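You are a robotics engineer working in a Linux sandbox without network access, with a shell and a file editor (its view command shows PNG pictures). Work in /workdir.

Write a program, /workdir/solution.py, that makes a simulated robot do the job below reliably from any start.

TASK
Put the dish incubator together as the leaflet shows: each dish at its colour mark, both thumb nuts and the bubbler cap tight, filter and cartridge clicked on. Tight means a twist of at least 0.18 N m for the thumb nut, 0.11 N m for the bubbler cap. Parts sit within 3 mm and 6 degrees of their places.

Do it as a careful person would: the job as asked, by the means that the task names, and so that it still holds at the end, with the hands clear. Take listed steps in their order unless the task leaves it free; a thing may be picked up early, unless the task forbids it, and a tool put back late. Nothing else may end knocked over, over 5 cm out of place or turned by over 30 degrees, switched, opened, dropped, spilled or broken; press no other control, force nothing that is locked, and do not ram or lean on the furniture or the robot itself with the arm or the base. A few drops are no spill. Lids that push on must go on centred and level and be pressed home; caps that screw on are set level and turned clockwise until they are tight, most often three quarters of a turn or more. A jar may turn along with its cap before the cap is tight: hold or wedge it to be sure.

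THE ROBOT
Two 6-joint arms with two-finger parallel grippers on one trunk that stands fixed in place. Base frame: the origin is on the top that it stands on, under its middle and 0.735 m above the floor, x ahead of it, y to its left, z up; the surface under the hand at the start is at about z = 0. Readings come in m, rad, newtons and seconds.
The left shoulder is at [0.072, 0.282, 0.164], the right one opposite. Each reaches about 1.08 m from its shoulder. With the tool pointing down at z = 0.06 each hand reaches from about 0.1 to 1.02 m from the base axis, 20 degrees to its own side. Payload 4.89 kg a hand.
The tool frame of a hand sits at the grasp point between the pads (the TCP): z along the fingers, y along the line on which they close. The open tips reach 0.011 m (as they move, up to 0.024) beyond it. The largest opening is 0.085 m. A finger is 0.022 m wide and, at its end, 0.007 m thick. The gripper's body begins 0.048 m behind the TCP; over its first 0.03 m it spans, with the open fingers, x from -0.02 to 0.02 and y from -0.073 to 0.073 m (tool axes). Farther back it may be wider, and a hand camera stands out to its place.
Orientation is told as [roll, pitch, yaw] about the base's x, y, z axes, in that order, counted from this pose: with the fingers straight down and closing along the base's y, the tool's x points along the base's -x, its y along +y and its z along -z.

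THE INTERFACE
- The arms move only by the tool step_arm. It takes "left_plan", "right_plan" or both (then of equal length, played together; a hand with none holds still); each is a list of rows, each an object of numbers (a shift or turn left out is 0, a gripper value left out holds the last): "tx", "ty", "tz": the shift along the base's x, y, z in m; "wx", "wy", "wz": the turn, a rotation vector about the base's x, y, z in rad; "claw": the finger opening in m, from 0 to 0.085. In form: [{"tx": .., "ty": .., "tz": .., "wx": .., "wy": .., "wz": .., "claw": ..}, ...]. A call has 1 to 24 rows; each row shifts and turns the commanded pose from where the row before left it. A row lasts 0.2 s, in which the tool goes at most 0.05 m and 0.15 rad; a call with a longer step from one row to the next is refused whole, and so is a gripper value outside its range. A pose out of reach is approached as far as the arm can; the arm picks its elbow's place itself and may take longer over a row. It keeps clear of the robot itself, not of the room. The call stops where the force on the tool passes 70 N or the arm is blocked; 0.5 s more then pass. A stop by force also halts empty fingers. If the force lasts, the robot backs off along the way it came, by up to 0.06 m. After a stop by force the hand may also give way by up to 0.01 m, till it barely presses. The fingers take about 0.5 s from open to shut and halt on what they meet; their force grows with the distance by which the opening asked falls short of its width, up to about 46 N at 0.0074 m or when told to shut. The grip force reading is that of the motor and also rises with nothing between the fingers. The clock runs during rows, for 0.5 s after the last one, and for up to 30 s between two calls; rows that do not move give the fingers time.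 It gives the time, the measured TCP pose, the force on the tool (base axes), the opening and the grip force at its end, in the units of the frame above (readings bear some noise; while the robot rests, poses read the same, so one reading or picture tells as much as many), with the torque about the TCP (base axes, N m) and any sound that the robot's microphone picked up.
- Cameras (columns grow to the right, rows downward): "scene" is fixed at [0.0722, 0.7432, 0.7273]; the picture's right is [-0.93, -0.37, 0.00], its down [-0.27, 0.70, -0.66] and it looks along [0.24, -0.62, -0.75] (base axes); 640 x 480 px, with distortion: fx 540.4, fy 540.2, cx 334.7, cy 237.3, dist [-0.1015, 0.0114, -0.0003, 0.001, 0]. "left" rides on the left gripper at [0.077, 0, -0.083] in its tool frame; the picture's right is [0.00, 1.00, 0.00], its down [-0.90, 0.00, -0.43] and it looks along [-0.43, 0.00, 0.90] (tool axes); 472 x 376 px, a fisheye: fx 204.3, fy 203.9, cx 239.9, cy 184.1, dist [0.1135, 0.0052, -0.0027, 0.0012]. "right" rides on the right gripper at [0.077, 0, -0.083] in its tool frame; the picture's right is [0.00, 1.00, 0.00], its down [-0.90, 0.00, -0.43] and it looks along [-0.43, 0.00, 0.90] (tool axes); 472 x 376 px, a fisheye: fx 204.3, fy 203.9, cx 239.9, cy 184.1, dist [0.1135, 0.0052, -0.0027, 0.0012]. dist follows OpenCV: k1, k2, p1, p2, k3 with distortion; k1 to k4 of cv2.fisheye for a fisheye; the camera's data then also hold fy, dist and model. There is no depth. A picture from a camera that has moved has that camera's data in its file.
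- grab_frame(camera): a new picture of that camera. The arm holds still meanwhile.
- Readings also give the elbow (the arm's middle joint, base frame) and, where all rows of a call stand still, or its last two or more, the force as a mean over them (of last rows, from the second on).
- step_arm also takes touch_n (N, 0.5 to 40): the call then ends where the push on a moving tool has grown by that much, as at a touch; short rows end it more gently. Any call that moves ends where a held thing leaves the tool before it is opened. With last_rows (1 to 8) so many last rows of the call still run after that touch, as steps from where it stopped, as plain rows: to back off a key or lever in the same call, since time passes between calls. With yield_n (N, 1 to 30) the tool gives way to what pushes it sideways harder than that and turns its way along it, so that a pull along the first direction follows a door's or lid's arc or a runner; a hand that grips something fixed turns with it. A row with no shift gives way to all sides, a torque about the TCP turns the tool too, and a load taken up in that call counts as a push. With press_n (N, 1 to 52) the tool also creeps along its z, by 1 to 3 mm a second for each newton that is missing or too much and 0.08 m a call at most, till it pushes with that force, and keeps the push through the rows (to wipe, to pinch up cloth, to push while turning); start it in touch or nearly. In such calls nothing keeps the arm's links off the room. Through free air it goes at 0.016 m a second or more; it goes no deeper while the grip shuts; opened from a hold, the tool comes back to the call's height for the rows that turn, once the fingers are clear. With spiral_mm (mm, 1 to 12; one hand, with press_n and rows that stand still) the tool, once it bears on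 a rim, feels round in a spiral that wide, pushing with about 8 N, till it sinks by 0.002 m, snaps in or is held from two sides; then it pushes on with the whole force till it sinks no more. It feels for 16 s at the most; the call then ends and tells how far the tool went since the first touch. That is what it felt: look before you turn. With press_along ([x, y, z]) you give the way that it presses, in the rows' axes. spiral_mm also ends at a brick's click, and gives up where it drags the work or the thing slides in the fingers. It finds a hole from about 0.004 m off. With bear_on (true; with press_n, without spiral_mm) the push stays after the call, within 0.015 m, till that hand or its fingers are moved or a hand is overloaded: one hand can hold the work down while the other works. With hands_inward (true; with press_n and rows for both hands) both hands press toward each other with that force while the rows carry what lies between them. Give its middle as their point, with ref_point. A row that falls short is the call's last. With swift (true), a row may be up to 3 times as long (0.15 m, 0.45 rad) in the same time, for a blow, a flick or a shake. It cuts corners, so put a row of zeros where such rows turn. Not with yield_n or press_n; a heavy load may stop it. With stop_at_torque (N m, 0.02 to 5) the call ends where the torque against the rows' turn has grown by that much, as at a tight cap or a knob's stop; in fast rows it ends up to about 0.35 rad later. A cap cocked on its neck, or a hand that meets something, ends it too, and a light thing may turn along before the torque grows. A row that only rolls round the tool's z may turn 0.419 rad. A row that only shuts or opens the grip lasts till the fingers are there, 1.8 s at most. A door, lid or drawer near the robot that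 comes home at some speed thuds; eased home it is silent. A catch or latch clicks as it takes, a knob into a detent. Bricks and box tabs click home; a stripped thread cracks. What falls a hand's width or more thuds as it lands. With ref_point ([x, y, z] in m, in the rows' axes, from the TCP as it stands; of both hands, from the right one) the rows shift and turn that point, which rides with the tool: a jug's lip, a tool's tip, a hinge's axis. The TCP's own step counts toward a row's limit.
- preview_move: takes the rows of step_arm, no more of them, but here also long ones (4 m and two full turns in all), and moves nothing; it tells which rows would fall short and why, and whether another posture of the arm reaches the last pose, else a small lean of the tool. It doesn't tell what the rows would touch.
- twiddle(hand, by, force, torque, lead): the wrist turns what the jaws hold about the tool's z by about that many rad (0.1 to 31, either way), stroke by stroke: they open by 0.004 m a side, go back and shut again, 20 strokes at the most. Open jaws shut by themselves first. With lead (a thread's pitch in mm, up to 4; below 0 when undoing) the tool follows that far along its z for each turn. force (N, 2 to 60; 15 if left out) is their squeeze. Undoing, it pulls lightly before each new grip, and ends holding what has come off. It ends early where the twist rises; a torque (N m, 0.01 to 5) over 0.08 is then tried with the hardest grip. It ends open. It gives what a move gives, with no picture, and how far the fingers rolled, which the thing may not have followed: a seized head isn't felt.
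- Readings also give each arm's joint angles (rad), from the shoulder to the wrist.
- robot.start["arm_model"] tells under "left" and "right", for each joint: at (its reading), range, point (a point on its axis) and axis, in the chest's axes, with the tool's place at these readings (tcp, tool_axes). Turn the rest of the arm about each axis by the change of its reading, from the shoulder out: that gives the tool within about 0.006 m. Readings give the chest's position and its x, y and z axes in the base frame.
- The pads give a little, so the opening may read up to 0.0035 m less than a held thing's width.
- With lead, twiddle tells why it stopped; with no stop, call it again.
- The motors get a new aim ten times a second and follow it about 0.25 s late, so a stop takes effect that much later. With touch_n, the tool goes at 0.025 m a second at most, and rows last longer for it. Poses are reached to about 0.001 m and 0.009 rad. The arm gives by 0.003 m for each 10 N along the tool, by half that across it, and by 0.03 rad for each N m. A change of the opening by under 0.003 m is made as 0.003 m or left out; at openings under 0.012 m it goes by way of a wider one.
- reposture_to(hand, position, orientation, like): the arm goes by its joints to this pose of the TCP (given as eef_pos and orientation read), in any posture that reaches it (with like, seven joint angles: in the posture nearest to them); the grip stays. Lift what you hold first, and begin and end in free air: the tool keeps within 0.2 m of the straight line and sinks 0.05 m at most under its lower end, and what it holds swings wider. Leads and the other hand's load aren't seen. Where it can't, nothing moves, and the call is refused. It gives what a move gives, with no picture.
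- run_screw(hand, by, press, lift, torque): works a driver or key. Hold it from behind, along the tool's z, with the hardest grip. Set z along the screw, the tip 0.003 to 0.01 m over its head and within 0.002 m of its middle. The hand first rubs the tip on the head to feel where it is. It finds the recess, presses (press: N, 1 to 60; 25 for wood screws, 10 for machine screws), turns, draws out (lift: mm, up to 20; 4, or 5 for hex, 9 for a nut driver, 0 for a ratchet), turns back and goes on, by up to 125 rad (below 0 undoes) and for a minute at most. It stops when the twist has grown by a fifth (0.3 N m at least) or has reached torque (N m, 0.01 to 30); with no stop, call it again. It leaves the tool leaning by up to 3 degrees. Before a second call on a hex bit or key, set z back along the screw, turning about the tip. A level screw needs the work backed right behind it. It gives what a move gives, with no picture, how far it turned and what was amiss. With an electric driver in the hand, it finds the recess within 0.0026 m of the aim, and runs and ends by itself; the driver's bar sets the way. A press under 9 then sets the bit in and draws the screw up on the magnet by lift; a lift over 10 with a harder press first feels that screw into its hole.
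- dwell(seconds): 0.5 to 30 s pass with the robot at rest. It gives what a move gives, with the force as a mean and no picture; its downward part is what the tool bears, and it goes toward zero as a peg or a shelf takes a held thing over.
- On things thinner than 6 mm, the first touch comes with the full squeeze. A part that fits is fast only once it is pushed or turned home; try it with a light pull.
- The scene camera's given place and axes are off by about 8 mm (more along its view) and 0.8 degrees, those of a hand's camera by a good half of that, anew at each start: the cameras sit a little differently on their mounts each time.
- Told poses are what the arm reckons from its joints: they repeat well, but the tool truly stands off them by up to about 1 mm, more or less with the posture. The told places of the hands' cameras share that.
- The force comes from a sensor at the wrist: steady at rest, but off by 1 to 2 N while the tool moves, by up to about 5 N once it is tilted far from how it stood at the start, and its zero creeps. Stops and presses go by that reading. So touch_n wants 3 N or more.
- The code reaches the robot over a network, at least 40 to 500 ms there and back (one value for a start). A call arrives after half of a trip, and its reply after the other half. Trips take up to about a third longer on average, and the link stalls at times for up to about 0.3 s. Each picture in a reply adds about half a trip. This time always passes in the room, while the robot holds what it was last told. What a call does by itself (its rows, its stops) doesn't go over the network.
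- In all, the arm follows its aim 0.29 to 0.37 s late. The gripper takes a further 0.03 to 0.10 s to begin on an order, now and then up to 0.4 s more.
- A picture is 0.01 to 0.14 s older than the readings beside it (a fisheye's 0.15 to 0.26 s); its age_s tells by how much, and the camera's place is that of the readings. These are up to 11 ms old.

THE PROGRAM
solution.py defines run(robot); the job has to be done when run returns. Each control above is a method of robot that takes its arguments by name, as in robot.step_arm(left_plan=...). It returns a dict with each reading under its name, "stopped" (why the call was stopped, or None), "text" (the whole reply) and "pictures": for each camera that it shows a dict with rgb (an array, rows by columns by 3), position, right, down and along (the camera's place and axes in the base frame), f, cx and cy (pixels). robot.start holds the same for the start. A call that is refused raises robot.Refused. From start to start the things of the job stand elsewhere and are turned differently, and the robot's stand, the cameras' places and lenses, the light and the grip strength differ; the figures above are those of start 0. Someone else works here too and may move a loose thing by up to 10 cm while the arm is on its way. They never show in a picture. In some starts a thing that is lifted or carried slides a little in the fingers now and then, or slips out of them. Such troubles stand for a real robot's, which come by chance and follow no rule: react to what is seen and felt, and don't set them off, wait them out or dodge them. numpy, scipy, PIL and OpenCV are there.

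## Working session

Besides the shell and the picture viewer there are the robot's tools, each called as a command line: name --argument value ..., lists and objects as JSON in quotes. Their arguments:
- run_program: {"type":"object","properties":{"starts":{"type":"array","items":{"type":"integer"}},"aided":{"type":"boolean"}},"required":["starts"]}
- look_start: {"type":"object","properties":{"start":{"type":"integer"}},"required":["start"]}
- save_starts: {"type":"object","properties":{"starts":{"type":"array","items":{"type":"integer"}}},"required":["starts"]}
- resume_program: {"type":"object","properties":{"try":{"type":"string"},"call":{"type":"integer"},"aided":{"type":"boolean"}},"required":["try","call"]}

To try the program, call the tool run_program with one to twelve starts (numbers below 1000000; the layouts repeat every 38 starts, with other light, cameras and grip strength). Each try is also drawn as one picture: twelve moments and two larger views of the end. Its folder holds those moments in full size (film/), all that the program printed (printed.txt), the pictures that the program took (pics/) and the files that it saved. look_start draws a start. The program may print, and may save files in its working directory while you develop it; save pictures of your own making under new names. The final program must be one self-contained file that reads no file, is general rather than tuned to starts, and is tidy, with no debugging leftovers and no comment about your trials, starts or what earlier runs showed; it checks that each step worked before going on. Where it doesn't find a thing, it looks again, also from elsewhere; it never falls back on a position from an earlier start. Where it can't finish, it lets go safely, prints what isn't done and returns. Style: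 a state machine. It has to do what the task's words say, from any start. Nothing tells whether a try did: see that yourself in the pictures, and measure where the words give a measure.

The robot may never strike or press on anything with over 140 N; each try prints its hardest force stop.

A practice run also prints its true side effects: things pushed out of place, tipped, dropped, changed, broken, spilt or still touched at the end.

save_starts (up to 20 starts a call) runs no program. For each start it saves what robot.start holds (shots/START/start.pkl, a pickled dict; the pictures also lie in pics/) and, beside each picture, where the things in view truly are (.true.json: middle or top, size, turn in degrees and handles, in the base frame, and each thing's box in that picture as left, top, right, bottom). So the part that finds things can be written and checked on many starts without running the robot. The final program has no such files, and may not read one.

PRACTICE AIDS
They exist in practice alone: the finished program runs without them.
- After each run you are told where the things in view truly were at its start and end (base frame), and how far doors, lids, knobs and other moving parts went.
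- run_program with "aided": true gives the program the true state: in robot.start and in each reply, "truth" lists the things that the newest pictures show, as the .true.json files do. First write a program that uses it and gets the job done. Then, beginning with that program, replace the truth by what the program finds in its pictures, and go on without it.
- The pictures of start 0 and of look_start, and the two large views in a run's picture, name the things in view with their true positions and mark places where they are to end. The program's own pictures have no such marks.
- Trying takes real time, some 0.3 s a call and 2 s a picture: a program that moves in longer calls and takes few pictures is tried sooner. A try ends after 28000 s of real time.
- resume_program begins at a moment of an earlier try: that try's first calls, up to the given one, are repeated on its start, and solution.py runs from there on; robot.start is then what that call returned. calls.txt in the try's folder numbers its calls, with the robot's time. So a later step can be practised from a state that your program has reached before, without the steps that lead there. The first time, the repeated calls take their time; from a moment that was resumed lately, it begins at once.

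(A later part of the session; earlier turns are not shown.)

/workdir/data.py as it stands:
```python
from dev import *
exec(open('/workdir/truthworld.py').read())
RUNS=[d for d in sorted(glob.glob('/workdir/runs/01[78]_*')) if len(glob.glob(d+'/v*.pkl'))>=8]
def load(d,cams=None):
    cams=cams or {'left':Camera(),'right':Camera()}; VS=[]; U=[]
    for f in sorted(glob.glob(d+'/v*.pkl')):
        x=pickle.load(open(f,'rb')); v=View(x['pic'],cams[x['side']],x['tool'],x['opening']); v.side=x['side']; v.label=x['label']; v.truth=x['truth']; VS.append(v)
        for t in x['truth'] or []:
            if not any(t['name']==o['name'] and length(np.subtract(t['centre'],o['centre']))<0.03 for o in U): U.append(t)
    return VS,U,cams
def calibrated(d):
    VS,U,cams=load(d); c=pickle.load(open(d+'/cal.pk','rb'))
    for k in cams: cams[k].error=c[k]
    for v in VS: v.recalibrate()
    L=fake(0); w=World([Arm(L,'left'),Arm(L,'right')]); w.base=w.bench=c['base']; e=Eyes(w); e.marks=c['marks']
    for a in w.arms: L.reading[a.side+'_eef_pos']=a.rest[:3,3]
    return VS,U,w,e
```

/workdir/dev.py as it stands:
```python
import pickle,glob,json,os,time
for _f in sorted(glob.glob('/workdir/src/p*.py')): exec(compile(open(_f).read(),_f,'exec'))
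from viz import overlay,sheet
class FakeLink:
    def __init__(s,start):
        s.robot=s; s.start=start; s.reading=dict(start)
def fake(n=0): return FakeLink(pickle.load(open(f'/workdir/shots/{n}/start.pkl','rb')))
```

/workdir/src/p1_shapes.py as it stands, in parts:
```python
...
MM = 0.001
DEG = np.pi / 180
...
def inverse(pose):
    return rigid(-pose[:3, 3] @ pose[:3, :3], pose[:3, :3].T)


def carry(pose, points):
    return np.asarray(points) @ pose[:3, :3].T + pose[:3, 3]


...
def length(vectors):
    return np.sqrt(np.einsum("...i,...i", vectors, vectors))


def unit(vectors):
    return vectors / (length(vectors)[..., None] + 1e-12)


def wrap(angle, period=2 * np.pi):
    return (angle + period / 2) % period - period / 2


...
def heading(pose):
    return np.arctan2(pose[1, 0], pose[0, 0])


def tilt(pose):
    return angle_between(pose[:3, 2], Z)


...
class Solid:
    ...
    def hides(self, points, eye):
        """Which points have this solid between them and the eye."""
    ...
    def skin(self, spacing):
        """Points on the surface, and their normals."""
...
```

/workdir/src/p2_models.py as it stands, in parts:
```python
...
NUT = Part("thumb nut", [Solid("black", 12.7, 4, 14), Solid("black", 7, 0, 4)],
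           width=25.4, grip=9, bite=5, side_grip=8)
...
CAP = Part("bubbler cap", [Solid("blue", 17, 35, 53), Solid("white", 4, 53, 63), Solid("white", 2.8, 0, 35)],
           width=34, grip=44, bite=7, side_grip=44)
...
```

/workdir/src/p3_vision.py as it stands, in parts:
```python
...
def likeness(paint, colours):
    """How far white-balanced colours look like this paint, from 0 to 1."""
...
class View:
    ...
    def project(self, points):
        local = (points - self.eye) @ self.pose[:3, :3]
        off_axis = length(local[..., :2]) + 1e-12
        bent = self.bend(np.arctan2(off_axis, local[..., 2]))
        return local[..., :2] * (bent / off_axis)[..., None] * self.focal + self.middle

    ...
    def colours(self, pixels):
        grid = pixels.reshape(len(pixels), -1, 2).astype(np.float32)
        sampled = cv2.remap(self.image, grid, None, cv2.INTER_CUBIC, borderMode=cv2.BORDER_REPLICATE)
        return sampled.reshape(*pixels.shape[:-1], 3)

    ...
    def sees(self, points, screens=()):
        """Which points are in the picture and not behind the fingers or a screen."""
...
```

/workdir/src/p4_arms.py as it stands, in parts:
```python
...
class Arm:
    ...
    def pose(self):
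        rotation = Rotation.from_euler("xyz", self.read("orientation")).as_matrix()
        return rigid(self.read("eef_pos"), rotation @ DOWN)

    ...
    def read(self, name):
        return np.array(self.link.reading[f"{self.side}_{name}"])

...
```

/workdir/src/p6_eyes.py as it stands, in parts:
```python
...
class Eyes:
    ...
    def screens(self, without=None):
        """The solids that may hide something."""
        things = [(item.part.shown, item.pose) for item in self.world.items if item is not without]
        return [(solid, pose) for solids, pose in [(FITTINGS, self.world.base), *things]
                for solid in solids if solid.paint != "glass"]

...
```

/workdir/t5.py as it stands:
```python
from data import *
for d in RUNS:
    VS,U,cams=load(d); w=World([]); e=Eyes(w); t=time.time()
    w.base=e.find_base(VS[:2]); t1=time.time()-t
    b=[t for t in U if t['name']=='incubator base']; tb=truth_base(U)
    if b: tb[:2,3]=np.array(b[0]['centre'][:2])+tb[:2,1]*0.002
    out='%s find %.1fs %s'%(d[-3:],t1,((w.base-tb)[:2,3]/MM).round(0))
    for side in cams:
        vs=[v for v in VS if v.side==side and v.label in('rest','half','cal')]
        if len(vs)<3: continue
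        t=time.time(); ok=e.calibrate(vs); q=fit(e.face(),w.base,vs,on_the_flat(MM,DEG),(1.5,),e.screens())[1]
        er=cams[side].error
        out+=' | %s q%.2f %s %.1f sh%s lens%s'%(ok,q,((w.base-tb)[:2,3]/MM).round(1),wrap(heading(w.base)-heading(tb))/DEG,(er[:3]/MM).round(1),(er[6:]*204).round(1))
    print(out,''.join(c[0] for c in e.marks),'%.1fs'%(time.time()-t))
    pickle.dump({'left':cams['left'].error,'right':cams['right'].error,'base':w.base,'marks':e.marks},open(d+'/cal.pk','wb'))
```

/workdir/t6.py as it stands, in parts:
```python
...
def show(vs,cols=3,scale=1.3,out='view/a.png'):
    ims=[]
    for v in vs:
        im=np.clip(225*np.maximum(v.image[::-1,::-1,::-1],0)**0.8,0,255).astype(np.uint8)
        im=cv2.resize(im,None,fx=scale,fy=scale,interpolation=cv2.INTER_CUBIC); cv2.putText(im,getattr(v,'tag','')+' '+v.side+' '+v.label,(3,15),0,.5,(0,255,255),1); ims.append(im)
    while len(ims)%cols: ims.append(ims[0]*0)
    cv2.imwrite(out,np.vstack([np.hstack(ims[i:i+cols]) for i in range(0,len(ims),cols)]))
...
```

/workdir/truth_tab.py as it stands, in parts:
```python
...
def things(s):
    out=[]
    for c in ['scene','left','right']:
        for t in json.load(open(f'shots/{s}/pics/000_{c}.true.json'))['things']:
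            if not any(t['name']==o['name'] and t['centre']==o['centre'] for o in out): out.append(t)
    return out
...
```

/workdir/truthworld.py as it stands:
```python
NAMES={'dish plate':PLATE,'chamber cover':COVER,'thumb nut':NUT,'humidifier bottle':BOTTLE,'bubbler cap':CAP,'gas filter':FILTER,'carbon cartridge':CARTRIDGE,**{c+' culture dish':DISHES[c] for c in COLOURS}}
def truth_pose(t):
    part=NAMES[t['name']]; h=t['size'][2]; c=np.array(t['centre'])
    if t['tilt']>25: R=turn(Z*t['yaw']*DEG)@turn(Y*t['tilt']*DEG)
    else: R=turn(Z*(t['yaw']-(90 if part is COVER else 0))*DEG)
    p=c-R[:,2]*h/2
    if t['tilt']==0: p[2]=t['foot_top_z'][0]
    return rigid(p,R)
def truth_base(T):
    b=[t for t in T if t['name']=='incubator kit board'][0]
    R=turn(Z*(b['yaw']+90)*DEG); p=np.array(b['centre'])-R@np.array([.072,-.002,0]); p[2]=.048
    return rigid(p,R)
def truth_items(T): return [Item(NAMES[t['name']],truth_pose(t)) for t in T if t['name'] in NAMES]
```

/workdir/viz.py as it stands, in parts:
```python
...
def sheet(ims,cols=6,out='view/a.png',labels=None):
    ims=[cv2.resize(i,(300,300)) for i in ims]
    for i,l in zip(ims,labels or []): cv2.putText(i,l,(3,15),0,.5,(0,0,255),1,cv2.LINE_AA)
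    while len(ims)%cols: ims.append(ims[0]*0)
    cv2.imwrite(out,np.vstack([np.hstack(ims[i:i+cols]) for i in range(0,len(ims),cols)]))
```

View /workdir/view/a.png

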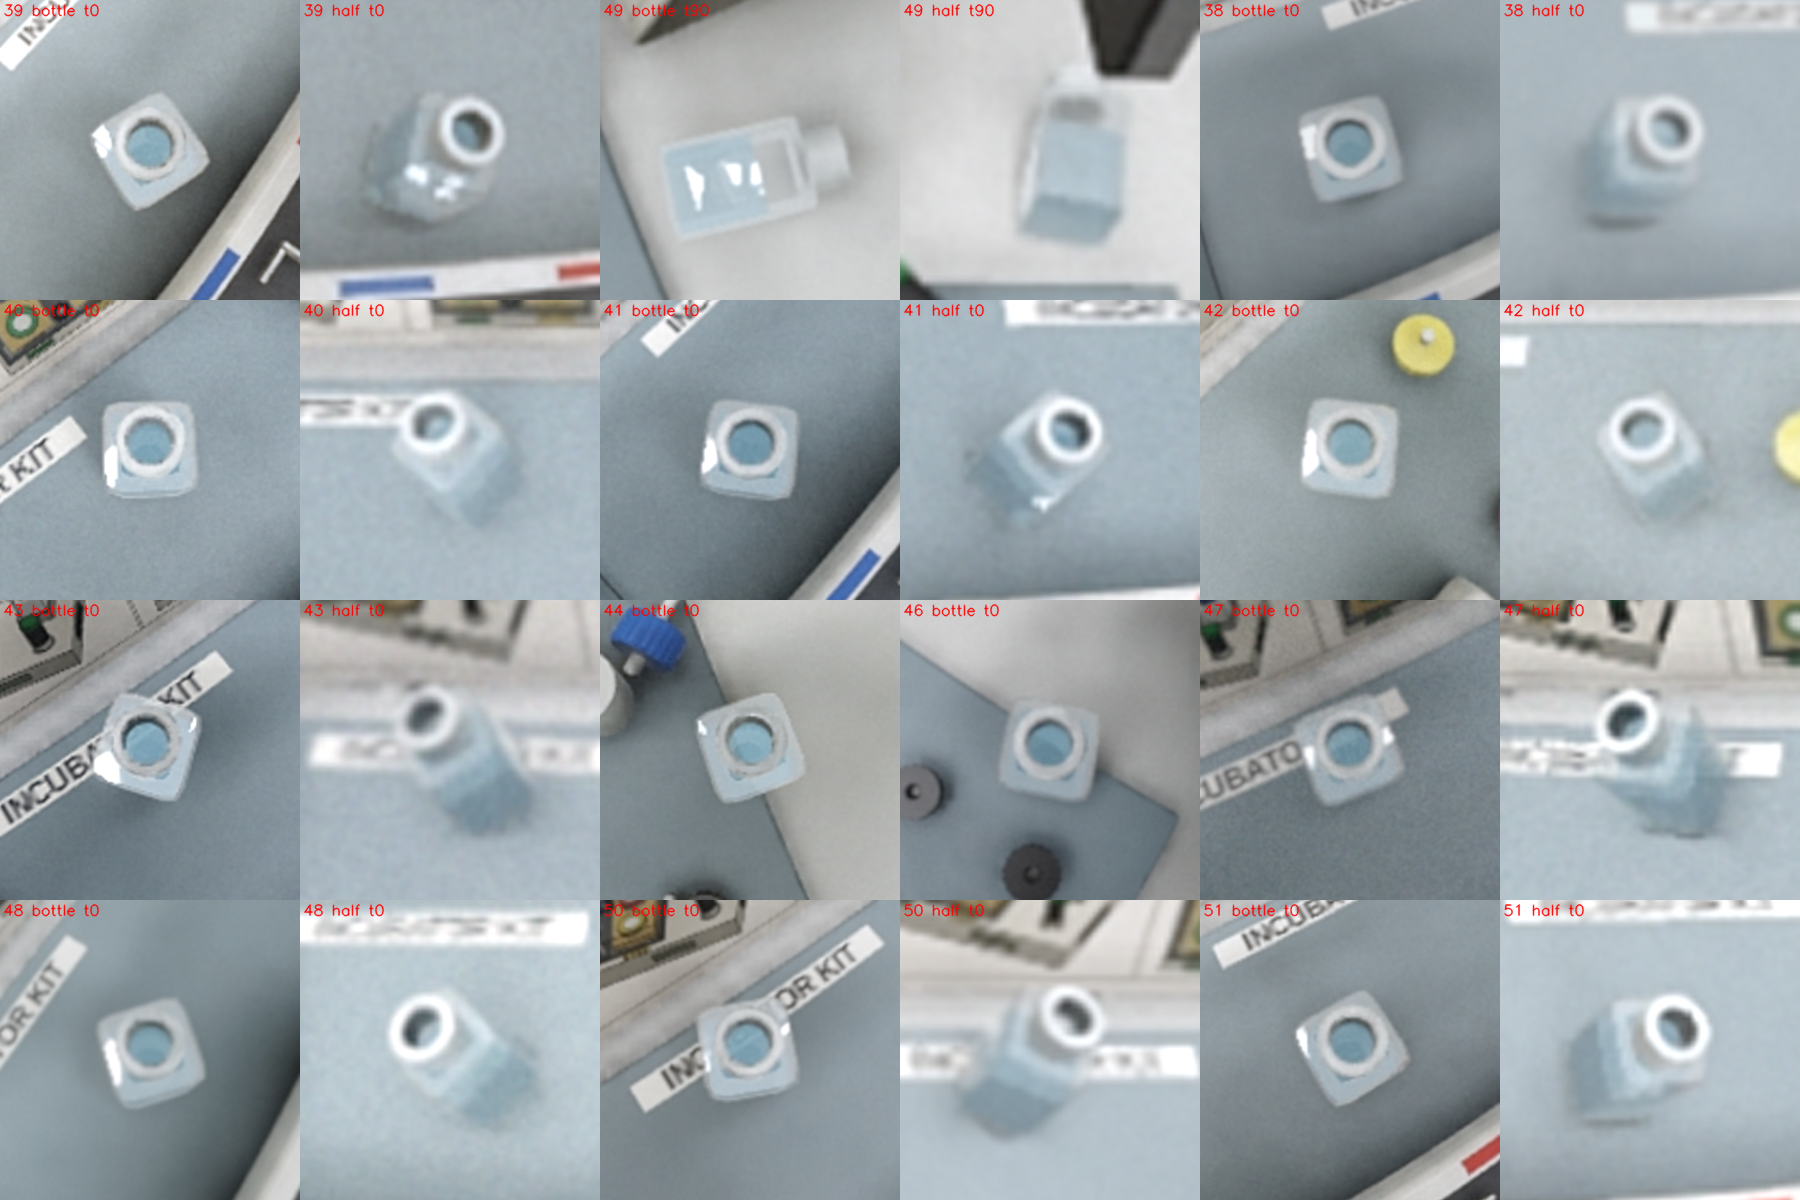

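```bash
cd /workdir && cat truth_tab.py; cat > t8.py <<'E'
from dev import *
from truth_tab import things
exec(open('truthworld.py').read())
for s in range(38):
    T=things(s); b=truth_base(T); out='%2d'%s
    for t in T:
        n=t['name']
        c=carry(inverse(b),t['centre'])/MM
        if 'leaflet' in n: out+=' L(%d,%d,%d)'%(c[0],c[1],wrap(t['yaw']*DEG-heading(b),np.pi)/DEG)
        if 'base' in n: out+=' B(%d,%d,%d)'%(c[0],c[1],wrap(t['yaw']*DEG-heading(b)-np.pi/2,np.pi)/DEG)
    for key in ('bubbler','cartridge','bottle','filter'):
        for t in T:
            if key in t['name']:
                c=carry(inverse(b),t['centre'])/MM; out+=' %s(%d,%d,z%d,t%d)'%(key[:3],c[0],c[1],t['centre'][2]/MM,t['tilt'])
    out+=' '+' '.join('%s t%d'%(t['name'][-5:],t['tilt']) for t in T if t['tilt']>0 and any(k in t['name'] for k in ('nut','dish','cover')))
    print(out)
E
python3 t8.py
```

```text
import pickle,cv2,numpy as np,json
def things(s):
    out=[]
    for c in ['scene','left','right']:
        for t in json.load(open(f'shots/{s}/pics/000_{c}.true.json'))['things']:
            if not any(t['name']==o['name'] and t['centre']==o['centre'] for o in out): out.append(t)
    return out
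if __name__=='__main__':
  for s in range(40):
    T=things(s)
    b=[t for t in T if t['name']=='incubator kit board'][0]
    a=np.radians(b['yaw']+90);R=np.array([[np.cos(a),np.sin(a)],[-np.sin(a),np.cos(a)]])
    print(s,'board',b['centre'],b['yaw'],b['size'],b['foot_top_z'])
    if s<4:
      for t in T:
        print('    ',t['name'],(R@(np.array(t['centre'][:2])-b['centre'][:2])).round(3),t['centre'][2],t['size'],(t['yaw']-b['yaw']+180)%360-180,t['tilt'],t['foot_top_z'],{k:v for k,v in t.items() if k not in ['name','centre','size','yaw','tilt','foot_top_z','box']})
 0 L(341,0,90) bub(154,-333,z25,t90) car(219,-250,z21,t90) bot(134,85,z42,t0) fil(86,-271,z24,t0) 
 1 L(341,-3,-90) B(0,-2,0) bub(171,-460,z17,t90) car(288,-238,z13,t90) bot(118,63,z42,t0) fil(113,-261,z24,t0) 
 2 L(341,-5,-90) bub(133,-350,z25,t90) car(194,-235,z21,t90) bot(173,-95,z42,t0) fil(97,-258,z24,t0) 
 3 L(342,-1,-90) B(0,-3,0) bub(186,-341,z25,t90) car(184,-229,z21,t90) bot(132,78,z42,t0) fil(106,-290,z24,t0) 
 4 L(341,-4,-90) B(0,-1,0) bub(82,-315,z25,t90) car(199,-298,z21,t90) bot(147,-148,z42,t0) fil(157,-212,z24,t0) 
 5 L(341,-4,90) B(0,-1,0) bub(178,-308,z25,t90) car(309,-294,z13,t90) bot(193,-18,z42,t0) fil(93,-295,z24,t0) plate t9
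 6 L(342,-4,-90) B(0,-1,0) bub(155,-366,z25,t90) car(195,-228,z21,t90) bot(76,-381,z42,t0) fil(177,-302,z24,t0) 
 7 L(341,-1,-90) B(0,-3,0) bub(206,-305,z25,t90) car(151,-240,z21,t90) bot(121,-402,z38,t14) fil(102,-256,z24,t0) b nut t90
 8 L(341,-2,-90) B(0,-1,0) bub(174,-301,z25,t90) car(345,-290,z13,t90) bot(-12,-371,z42,t0) fil(99,-256,z24,t0) 
 9 L(341,-3,-90) B(0,0,0) bub(134,-364,z25,t90) car(291,-260,z13,t90) bot(194,-39,z42,t0) fil(97,-256,z24,t0) plate t7 b nut t44
10 L(341,0,90) B(0,-1,0) bub(187,-365,z25,t90) car(224,-286,z21,t90) bot(141,-42,z42,t0) fil(97,-242,z24,t0) 
11 L(339,-58,89) bub(94,-354,z25,t90) car(193,-280,z21,t90) bot(275,-346,z18,t90) fil(108,-264,z24,t0) 
12 L(341,-4,-90) B(0,-2,0) bub(211,-323,z25,t90) car(136,-286,z21,t90) bot(197,17,z42,t0) fil(82,-280,z24,t0) cover t4
13 L(342,9,-89) B(0,-1,0) bub(64,-339,z25,t90) car(154,-252,z21,t90) bot(131,39,z42,t0) fil(101,-256,z24,t0) plate t6
14 L(341,0,-90) B(0,-2,0) bub(160,-347,z25,t90) car(214,-239,z21,t90) bot(194,-55,z42,t0) fil(100,-256,z24,t0) 
15 L(342,-1,-90) bub(158,-292,z25,t90) car(138,-244,z21,t90) fil(91,-232,z24,t0) 
16 L(343,4,-90) B(0,-1,0) bub(183,-336,z25,t90) car(146,-261,z21,t90) bot(181,-18,z42,t0) fil(90,-241,z24,t0) 
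17 L(341,0,90) B(0,-1,0) bub(94,-354,z25,t90) car(213,-267,z21,t90) bot(163,112,z42,t0) fil(100,-255,z24,t0) 
18 L(342,-3,-90) B(0,-1,0) bub(167,-280,z25,t90) car(141,-213,z21,t90) bot(197,-140,z42,t0) fil(99,-257,z24,t0) 
19 L(341,-3,-90) B(0,-2,0) bub(186,-346,z25,t90) car(149,-287,z21,t90) bot(202,21,z42,t0) fil(98,-257,z24,t0) cover t5
20 L(341,0,90) B(0,-2,0) bub(116,-369,z25,t90) car(204,-218,z21,t90) bot(148,-107,z42,t0) fil(145,-240,z24,t0) 
21 L(341,0,-90) B(0,-2,0) bub(209,-302,z25,t90) car(189,-215,z21,t90) bot(159,70,z42,t0) fil(93,-237,z24,t0) plate t7
22 L(341,-2,90) B(0,-1,0) bub(201,-343,z25,t90) car(194,-226,z21,t90) bot(76,-328,z42,t0) fil(98,-256,z24,t0) 
23 L(341,-1,-90) B(0,-2,0) bub(183,-309,z25,t90) car(172,-257,z37,t0) bot(163,103,z42,t0) fil(119,-272,z24,t0) 
24 L(341,0,-90) B(0,-3,0) bub(181,-366,z25,t90) car(216,-214,z21,t90) bot(129,0,z42,t0) fil(117,-266,z24,t0) 
25 L(342,0,-90) bub(105,-302,z25,t90) car(218,-245,z21,t90) bot(212,-179,z42,t0) fil(109,-232,z24,t0) 
26 L(341,-3,90) B(0,-1,0) bub(150,-371,z25,t90) car(145,-285,z21,t90) bot(116,-3,z42,t0) fil(105,-229,z24,t0) 
27 L(341,0,-90) B(0,-2,0) bub(115,-344,z25,t90) car(135,-216,z21,t90) bot(209,-55,z42,t0) fil(90,-267,z24,t0) 
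28 L(343,66,90) B(0,-1,0) bub(170,-336,z25,t90) car(134,-267,z21,t90) bot(117,-61,z42,t0) fil(87,-212,z24,t0) b nut t10
29 L(342,-3,-90) bub(147,-350,z25,t90) car(179,-224,z21,t90) bot(170,145,z42,t0) fil(98,-257,z24,t0) cover t4 b nut t10Traceback (most recent call last):
  File "/workdir/t8.py", line 5, in <module>
    T=things(s); b=truth_base(T); out='%2d'%s
                   ~~~~~~~~~~^^^
  File "<string>", line 10, in truth_base
IndexError: list index out of range
```

```bash
cd /workdir
cat > t9.py <<'E'
# colour statistics at true surface points
from data import *
rows={}
for d in RUNS:
    VS,U,w,e=calibrated(d); w.items=truth_items(U)
    for v in VS:
        if v.label=='rest': continue
        for it in w.items:
            if tilt(it.pose)>0.1: continue
            for s in it.part.shown:
                p,n=s.skin(3*MM); eye=carry(inverse(it.pose),v.eye)
                ok=((unit(eye-p)*n).sum(1)>0.4)
                for o in it.part.shown:
                    if o is not s: ok&=~o.hides(p+n*2e-4,eye)
                P=carry(it.pose,p[ok])
                if len(P)<10 or length(v.eye-it.pose[:3,3])>0.45: continue
                P=P[v.sees(P,e.screens(it))]
                if len(P)<10: continue
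                c=v.colours(v.project(P))
                rows.setdefault((it.part.name,s.paint),[]).append((*np.median(c,0),likeness(s.paint,c).mean(),int(d[-2:])))
        P=carry(w.base,np.array([[0.12,y,-0.04] for y in np.arange(-.2,.3,.02)])); P=P[v.sees(P,e.screens())]
        if len(P)>8: rows.setdefault(('board','glass'),[]).append((*np.median(v.colours(v.project(P)),0),0,int(d[-2:])))
np.set_printoptions(precision=2,suppress=True,linewidth=200)
for k,r in rows.items():
    r=np.array(r); o=r[r[:,3].argsort()]
    print(k,len(r),'med',np.median(r,0)[:4],'worst',o[0],o[1],o[len(o)//10])
r=np.array(rows['board','glass']); print(np.percentile(r[:,2],[0,10,50,90,100]),np.percentile((r[:,2]-r[:,0])/(r[:,:3].max(1)+.06),[0,10,50,90,100]))
E
python3 t9.py
```

```text
('dish plate', 'yellow') 183 med [0.86 0.7  0.33 0.94] worst [ 0.45  0.5   0.49  0.06 43.  ] [ 1.37  1.25  0.93  0.43 43.  ] [ 0.77  0.71  0.42  0.81 39.  ]
('cover', 'blue') 77 med [0.17 0.29 0.42 0.88] worst [ 0.07  0.09  0.1   0.03 48.  ] [ 0.18  0.26  0.34  0.36 42.  ] [ 0.14  0.25  0.41  0.69 38.  ]
('bottle', 'white') 91 med [0.73 0.75 0.77 0.88] worst [ 0.54  0.59  0.6   0.43 47.  ] [ 0.57  0.62  0.65  0.47 43.  ] [ 0.66  0.7   0.7   0.66 43.  ]
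('bottle', 'glass') 112 med [0.61 0.69 0.73 0.99] worst [ 0.51  0.59  0.65  0.5  43.  ] [ 0.58  0.61  0.64  0.54 43.  ] [ 0.64  0.75  0.79  0.88 48.  ]
('board', 'glass') 163 med [0.66 0.73 0.77 0.  ] worst [ 0.65  0.69  0.72  0.   39.  ] [ 0.7   0.75  0.77  0.   39.  ] [ 0.63  0.68  0.72  0.   49.  ]
('blue dish', 'blue') 66 med [0.28 0.45 0.74 0.96] worst [ 0.3   0.31  0.36  0.37 70.  ] [ 0.32  0.34  0.45  0.41 49.  ] [ 0.32  0.44  0.65  0.79 38.  ]
('red dish', 'red') 105 med [0.85 0.33 0.32 0.86] worst [ 1.05  0.78  0.77  0.46 48.  ] [ 0.85  0.51  0.52  0.47 46.  ] [ 0.75  0.31  0.31  0.73 41.  ]
('green dish', 'green') 88 med [0.3  0.64 0.42 0.89] worst [ 0.3   0.33  0.32  0.5  41.  ] [ 0.42  0.71  0.51  0.5  43.  ] [ 0.3   0.38  0.33  0.72 70.  ]
('yellow dish', 'yellow') 84 med [0.97 0.86 0.33 0.92] worst [ 1.16  1.16  1.18  0.19 42.  ] [ 0.43  0.37  0.3   0.31 49.  ] [ 0.88  0.8   0.33  0.73 43.  ]
('thumb nut', 'black') 112 med [0.18 0.18 0.18 0.92] worst [ 0.53  0.54  0.55  0.06 47.  ] [ 0.42  0.42  0.44  0.06 46.  ] [ 0.29  0.31  0.31  0.34 48.  ]
('gas filter', 'yellow') 97 med [1.   0.96 0.56 0.93] worst [ 0.19  0.19  0.14  0.55 49.  ] [ 0.74  0.76  0.43  0.7  41.  ] [ 1.06  1.01  0.65  0.83 43.  ]
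('gas filter', 'white') 50 med [0.82 0.8  0.58 0.39] worst [ 0.68  0.65  0.44  0.15 41.  ] [ 0.73  0.69  0.5   0.16 49.  ] [ 0.81  0.79  0.55  0.28 44.  ]
[0.55 0.68 0.77 0.85 0.89] [0.09 0.1  0.13 0.16 0.18]
```

```bash
cd /workdir && cat > t7.py <<'E'
from data import *
import sys
def crop(v,c,mm=0.12):
    size=mm/length(v.eye-c)*204; zoom=320/size; u=v.project(c)
    M=np.array([[zoom,0,-(u[0]-size/2)*zoom],[0,zoom,-(u[1]-size/2)*zoom]],float)
    im=cv2.warpAffine(v.image[:,:,::-1],M,(320,320),flags=cv2.INTER_CUBIC)
    return np.clip(225*np.maximum(im,0)**0.8,0,255).astype(np.uint8)[::-1,::-1].copy()
if __name__=='__main__':
  ims=[];lab=[]
  for d in RUNS:
    VS,U,w,e=calibrated(d)
    for v in VS:
        part={'thumb nut':NUT,'bubbler cap':CAP}.get(v.label)
        if part:
            c=min((np.array(t['centre']) for t in U if t['name']==v.label),key=lambda c:length(c-v.eye))
            ims.append(crop(v,c,0.14)); lab.append(d[-2:]+' '+v.label)
  sheet(ims[:24],6,labels=lab)
E
python3 t7.py
```

```text
(no output)
```

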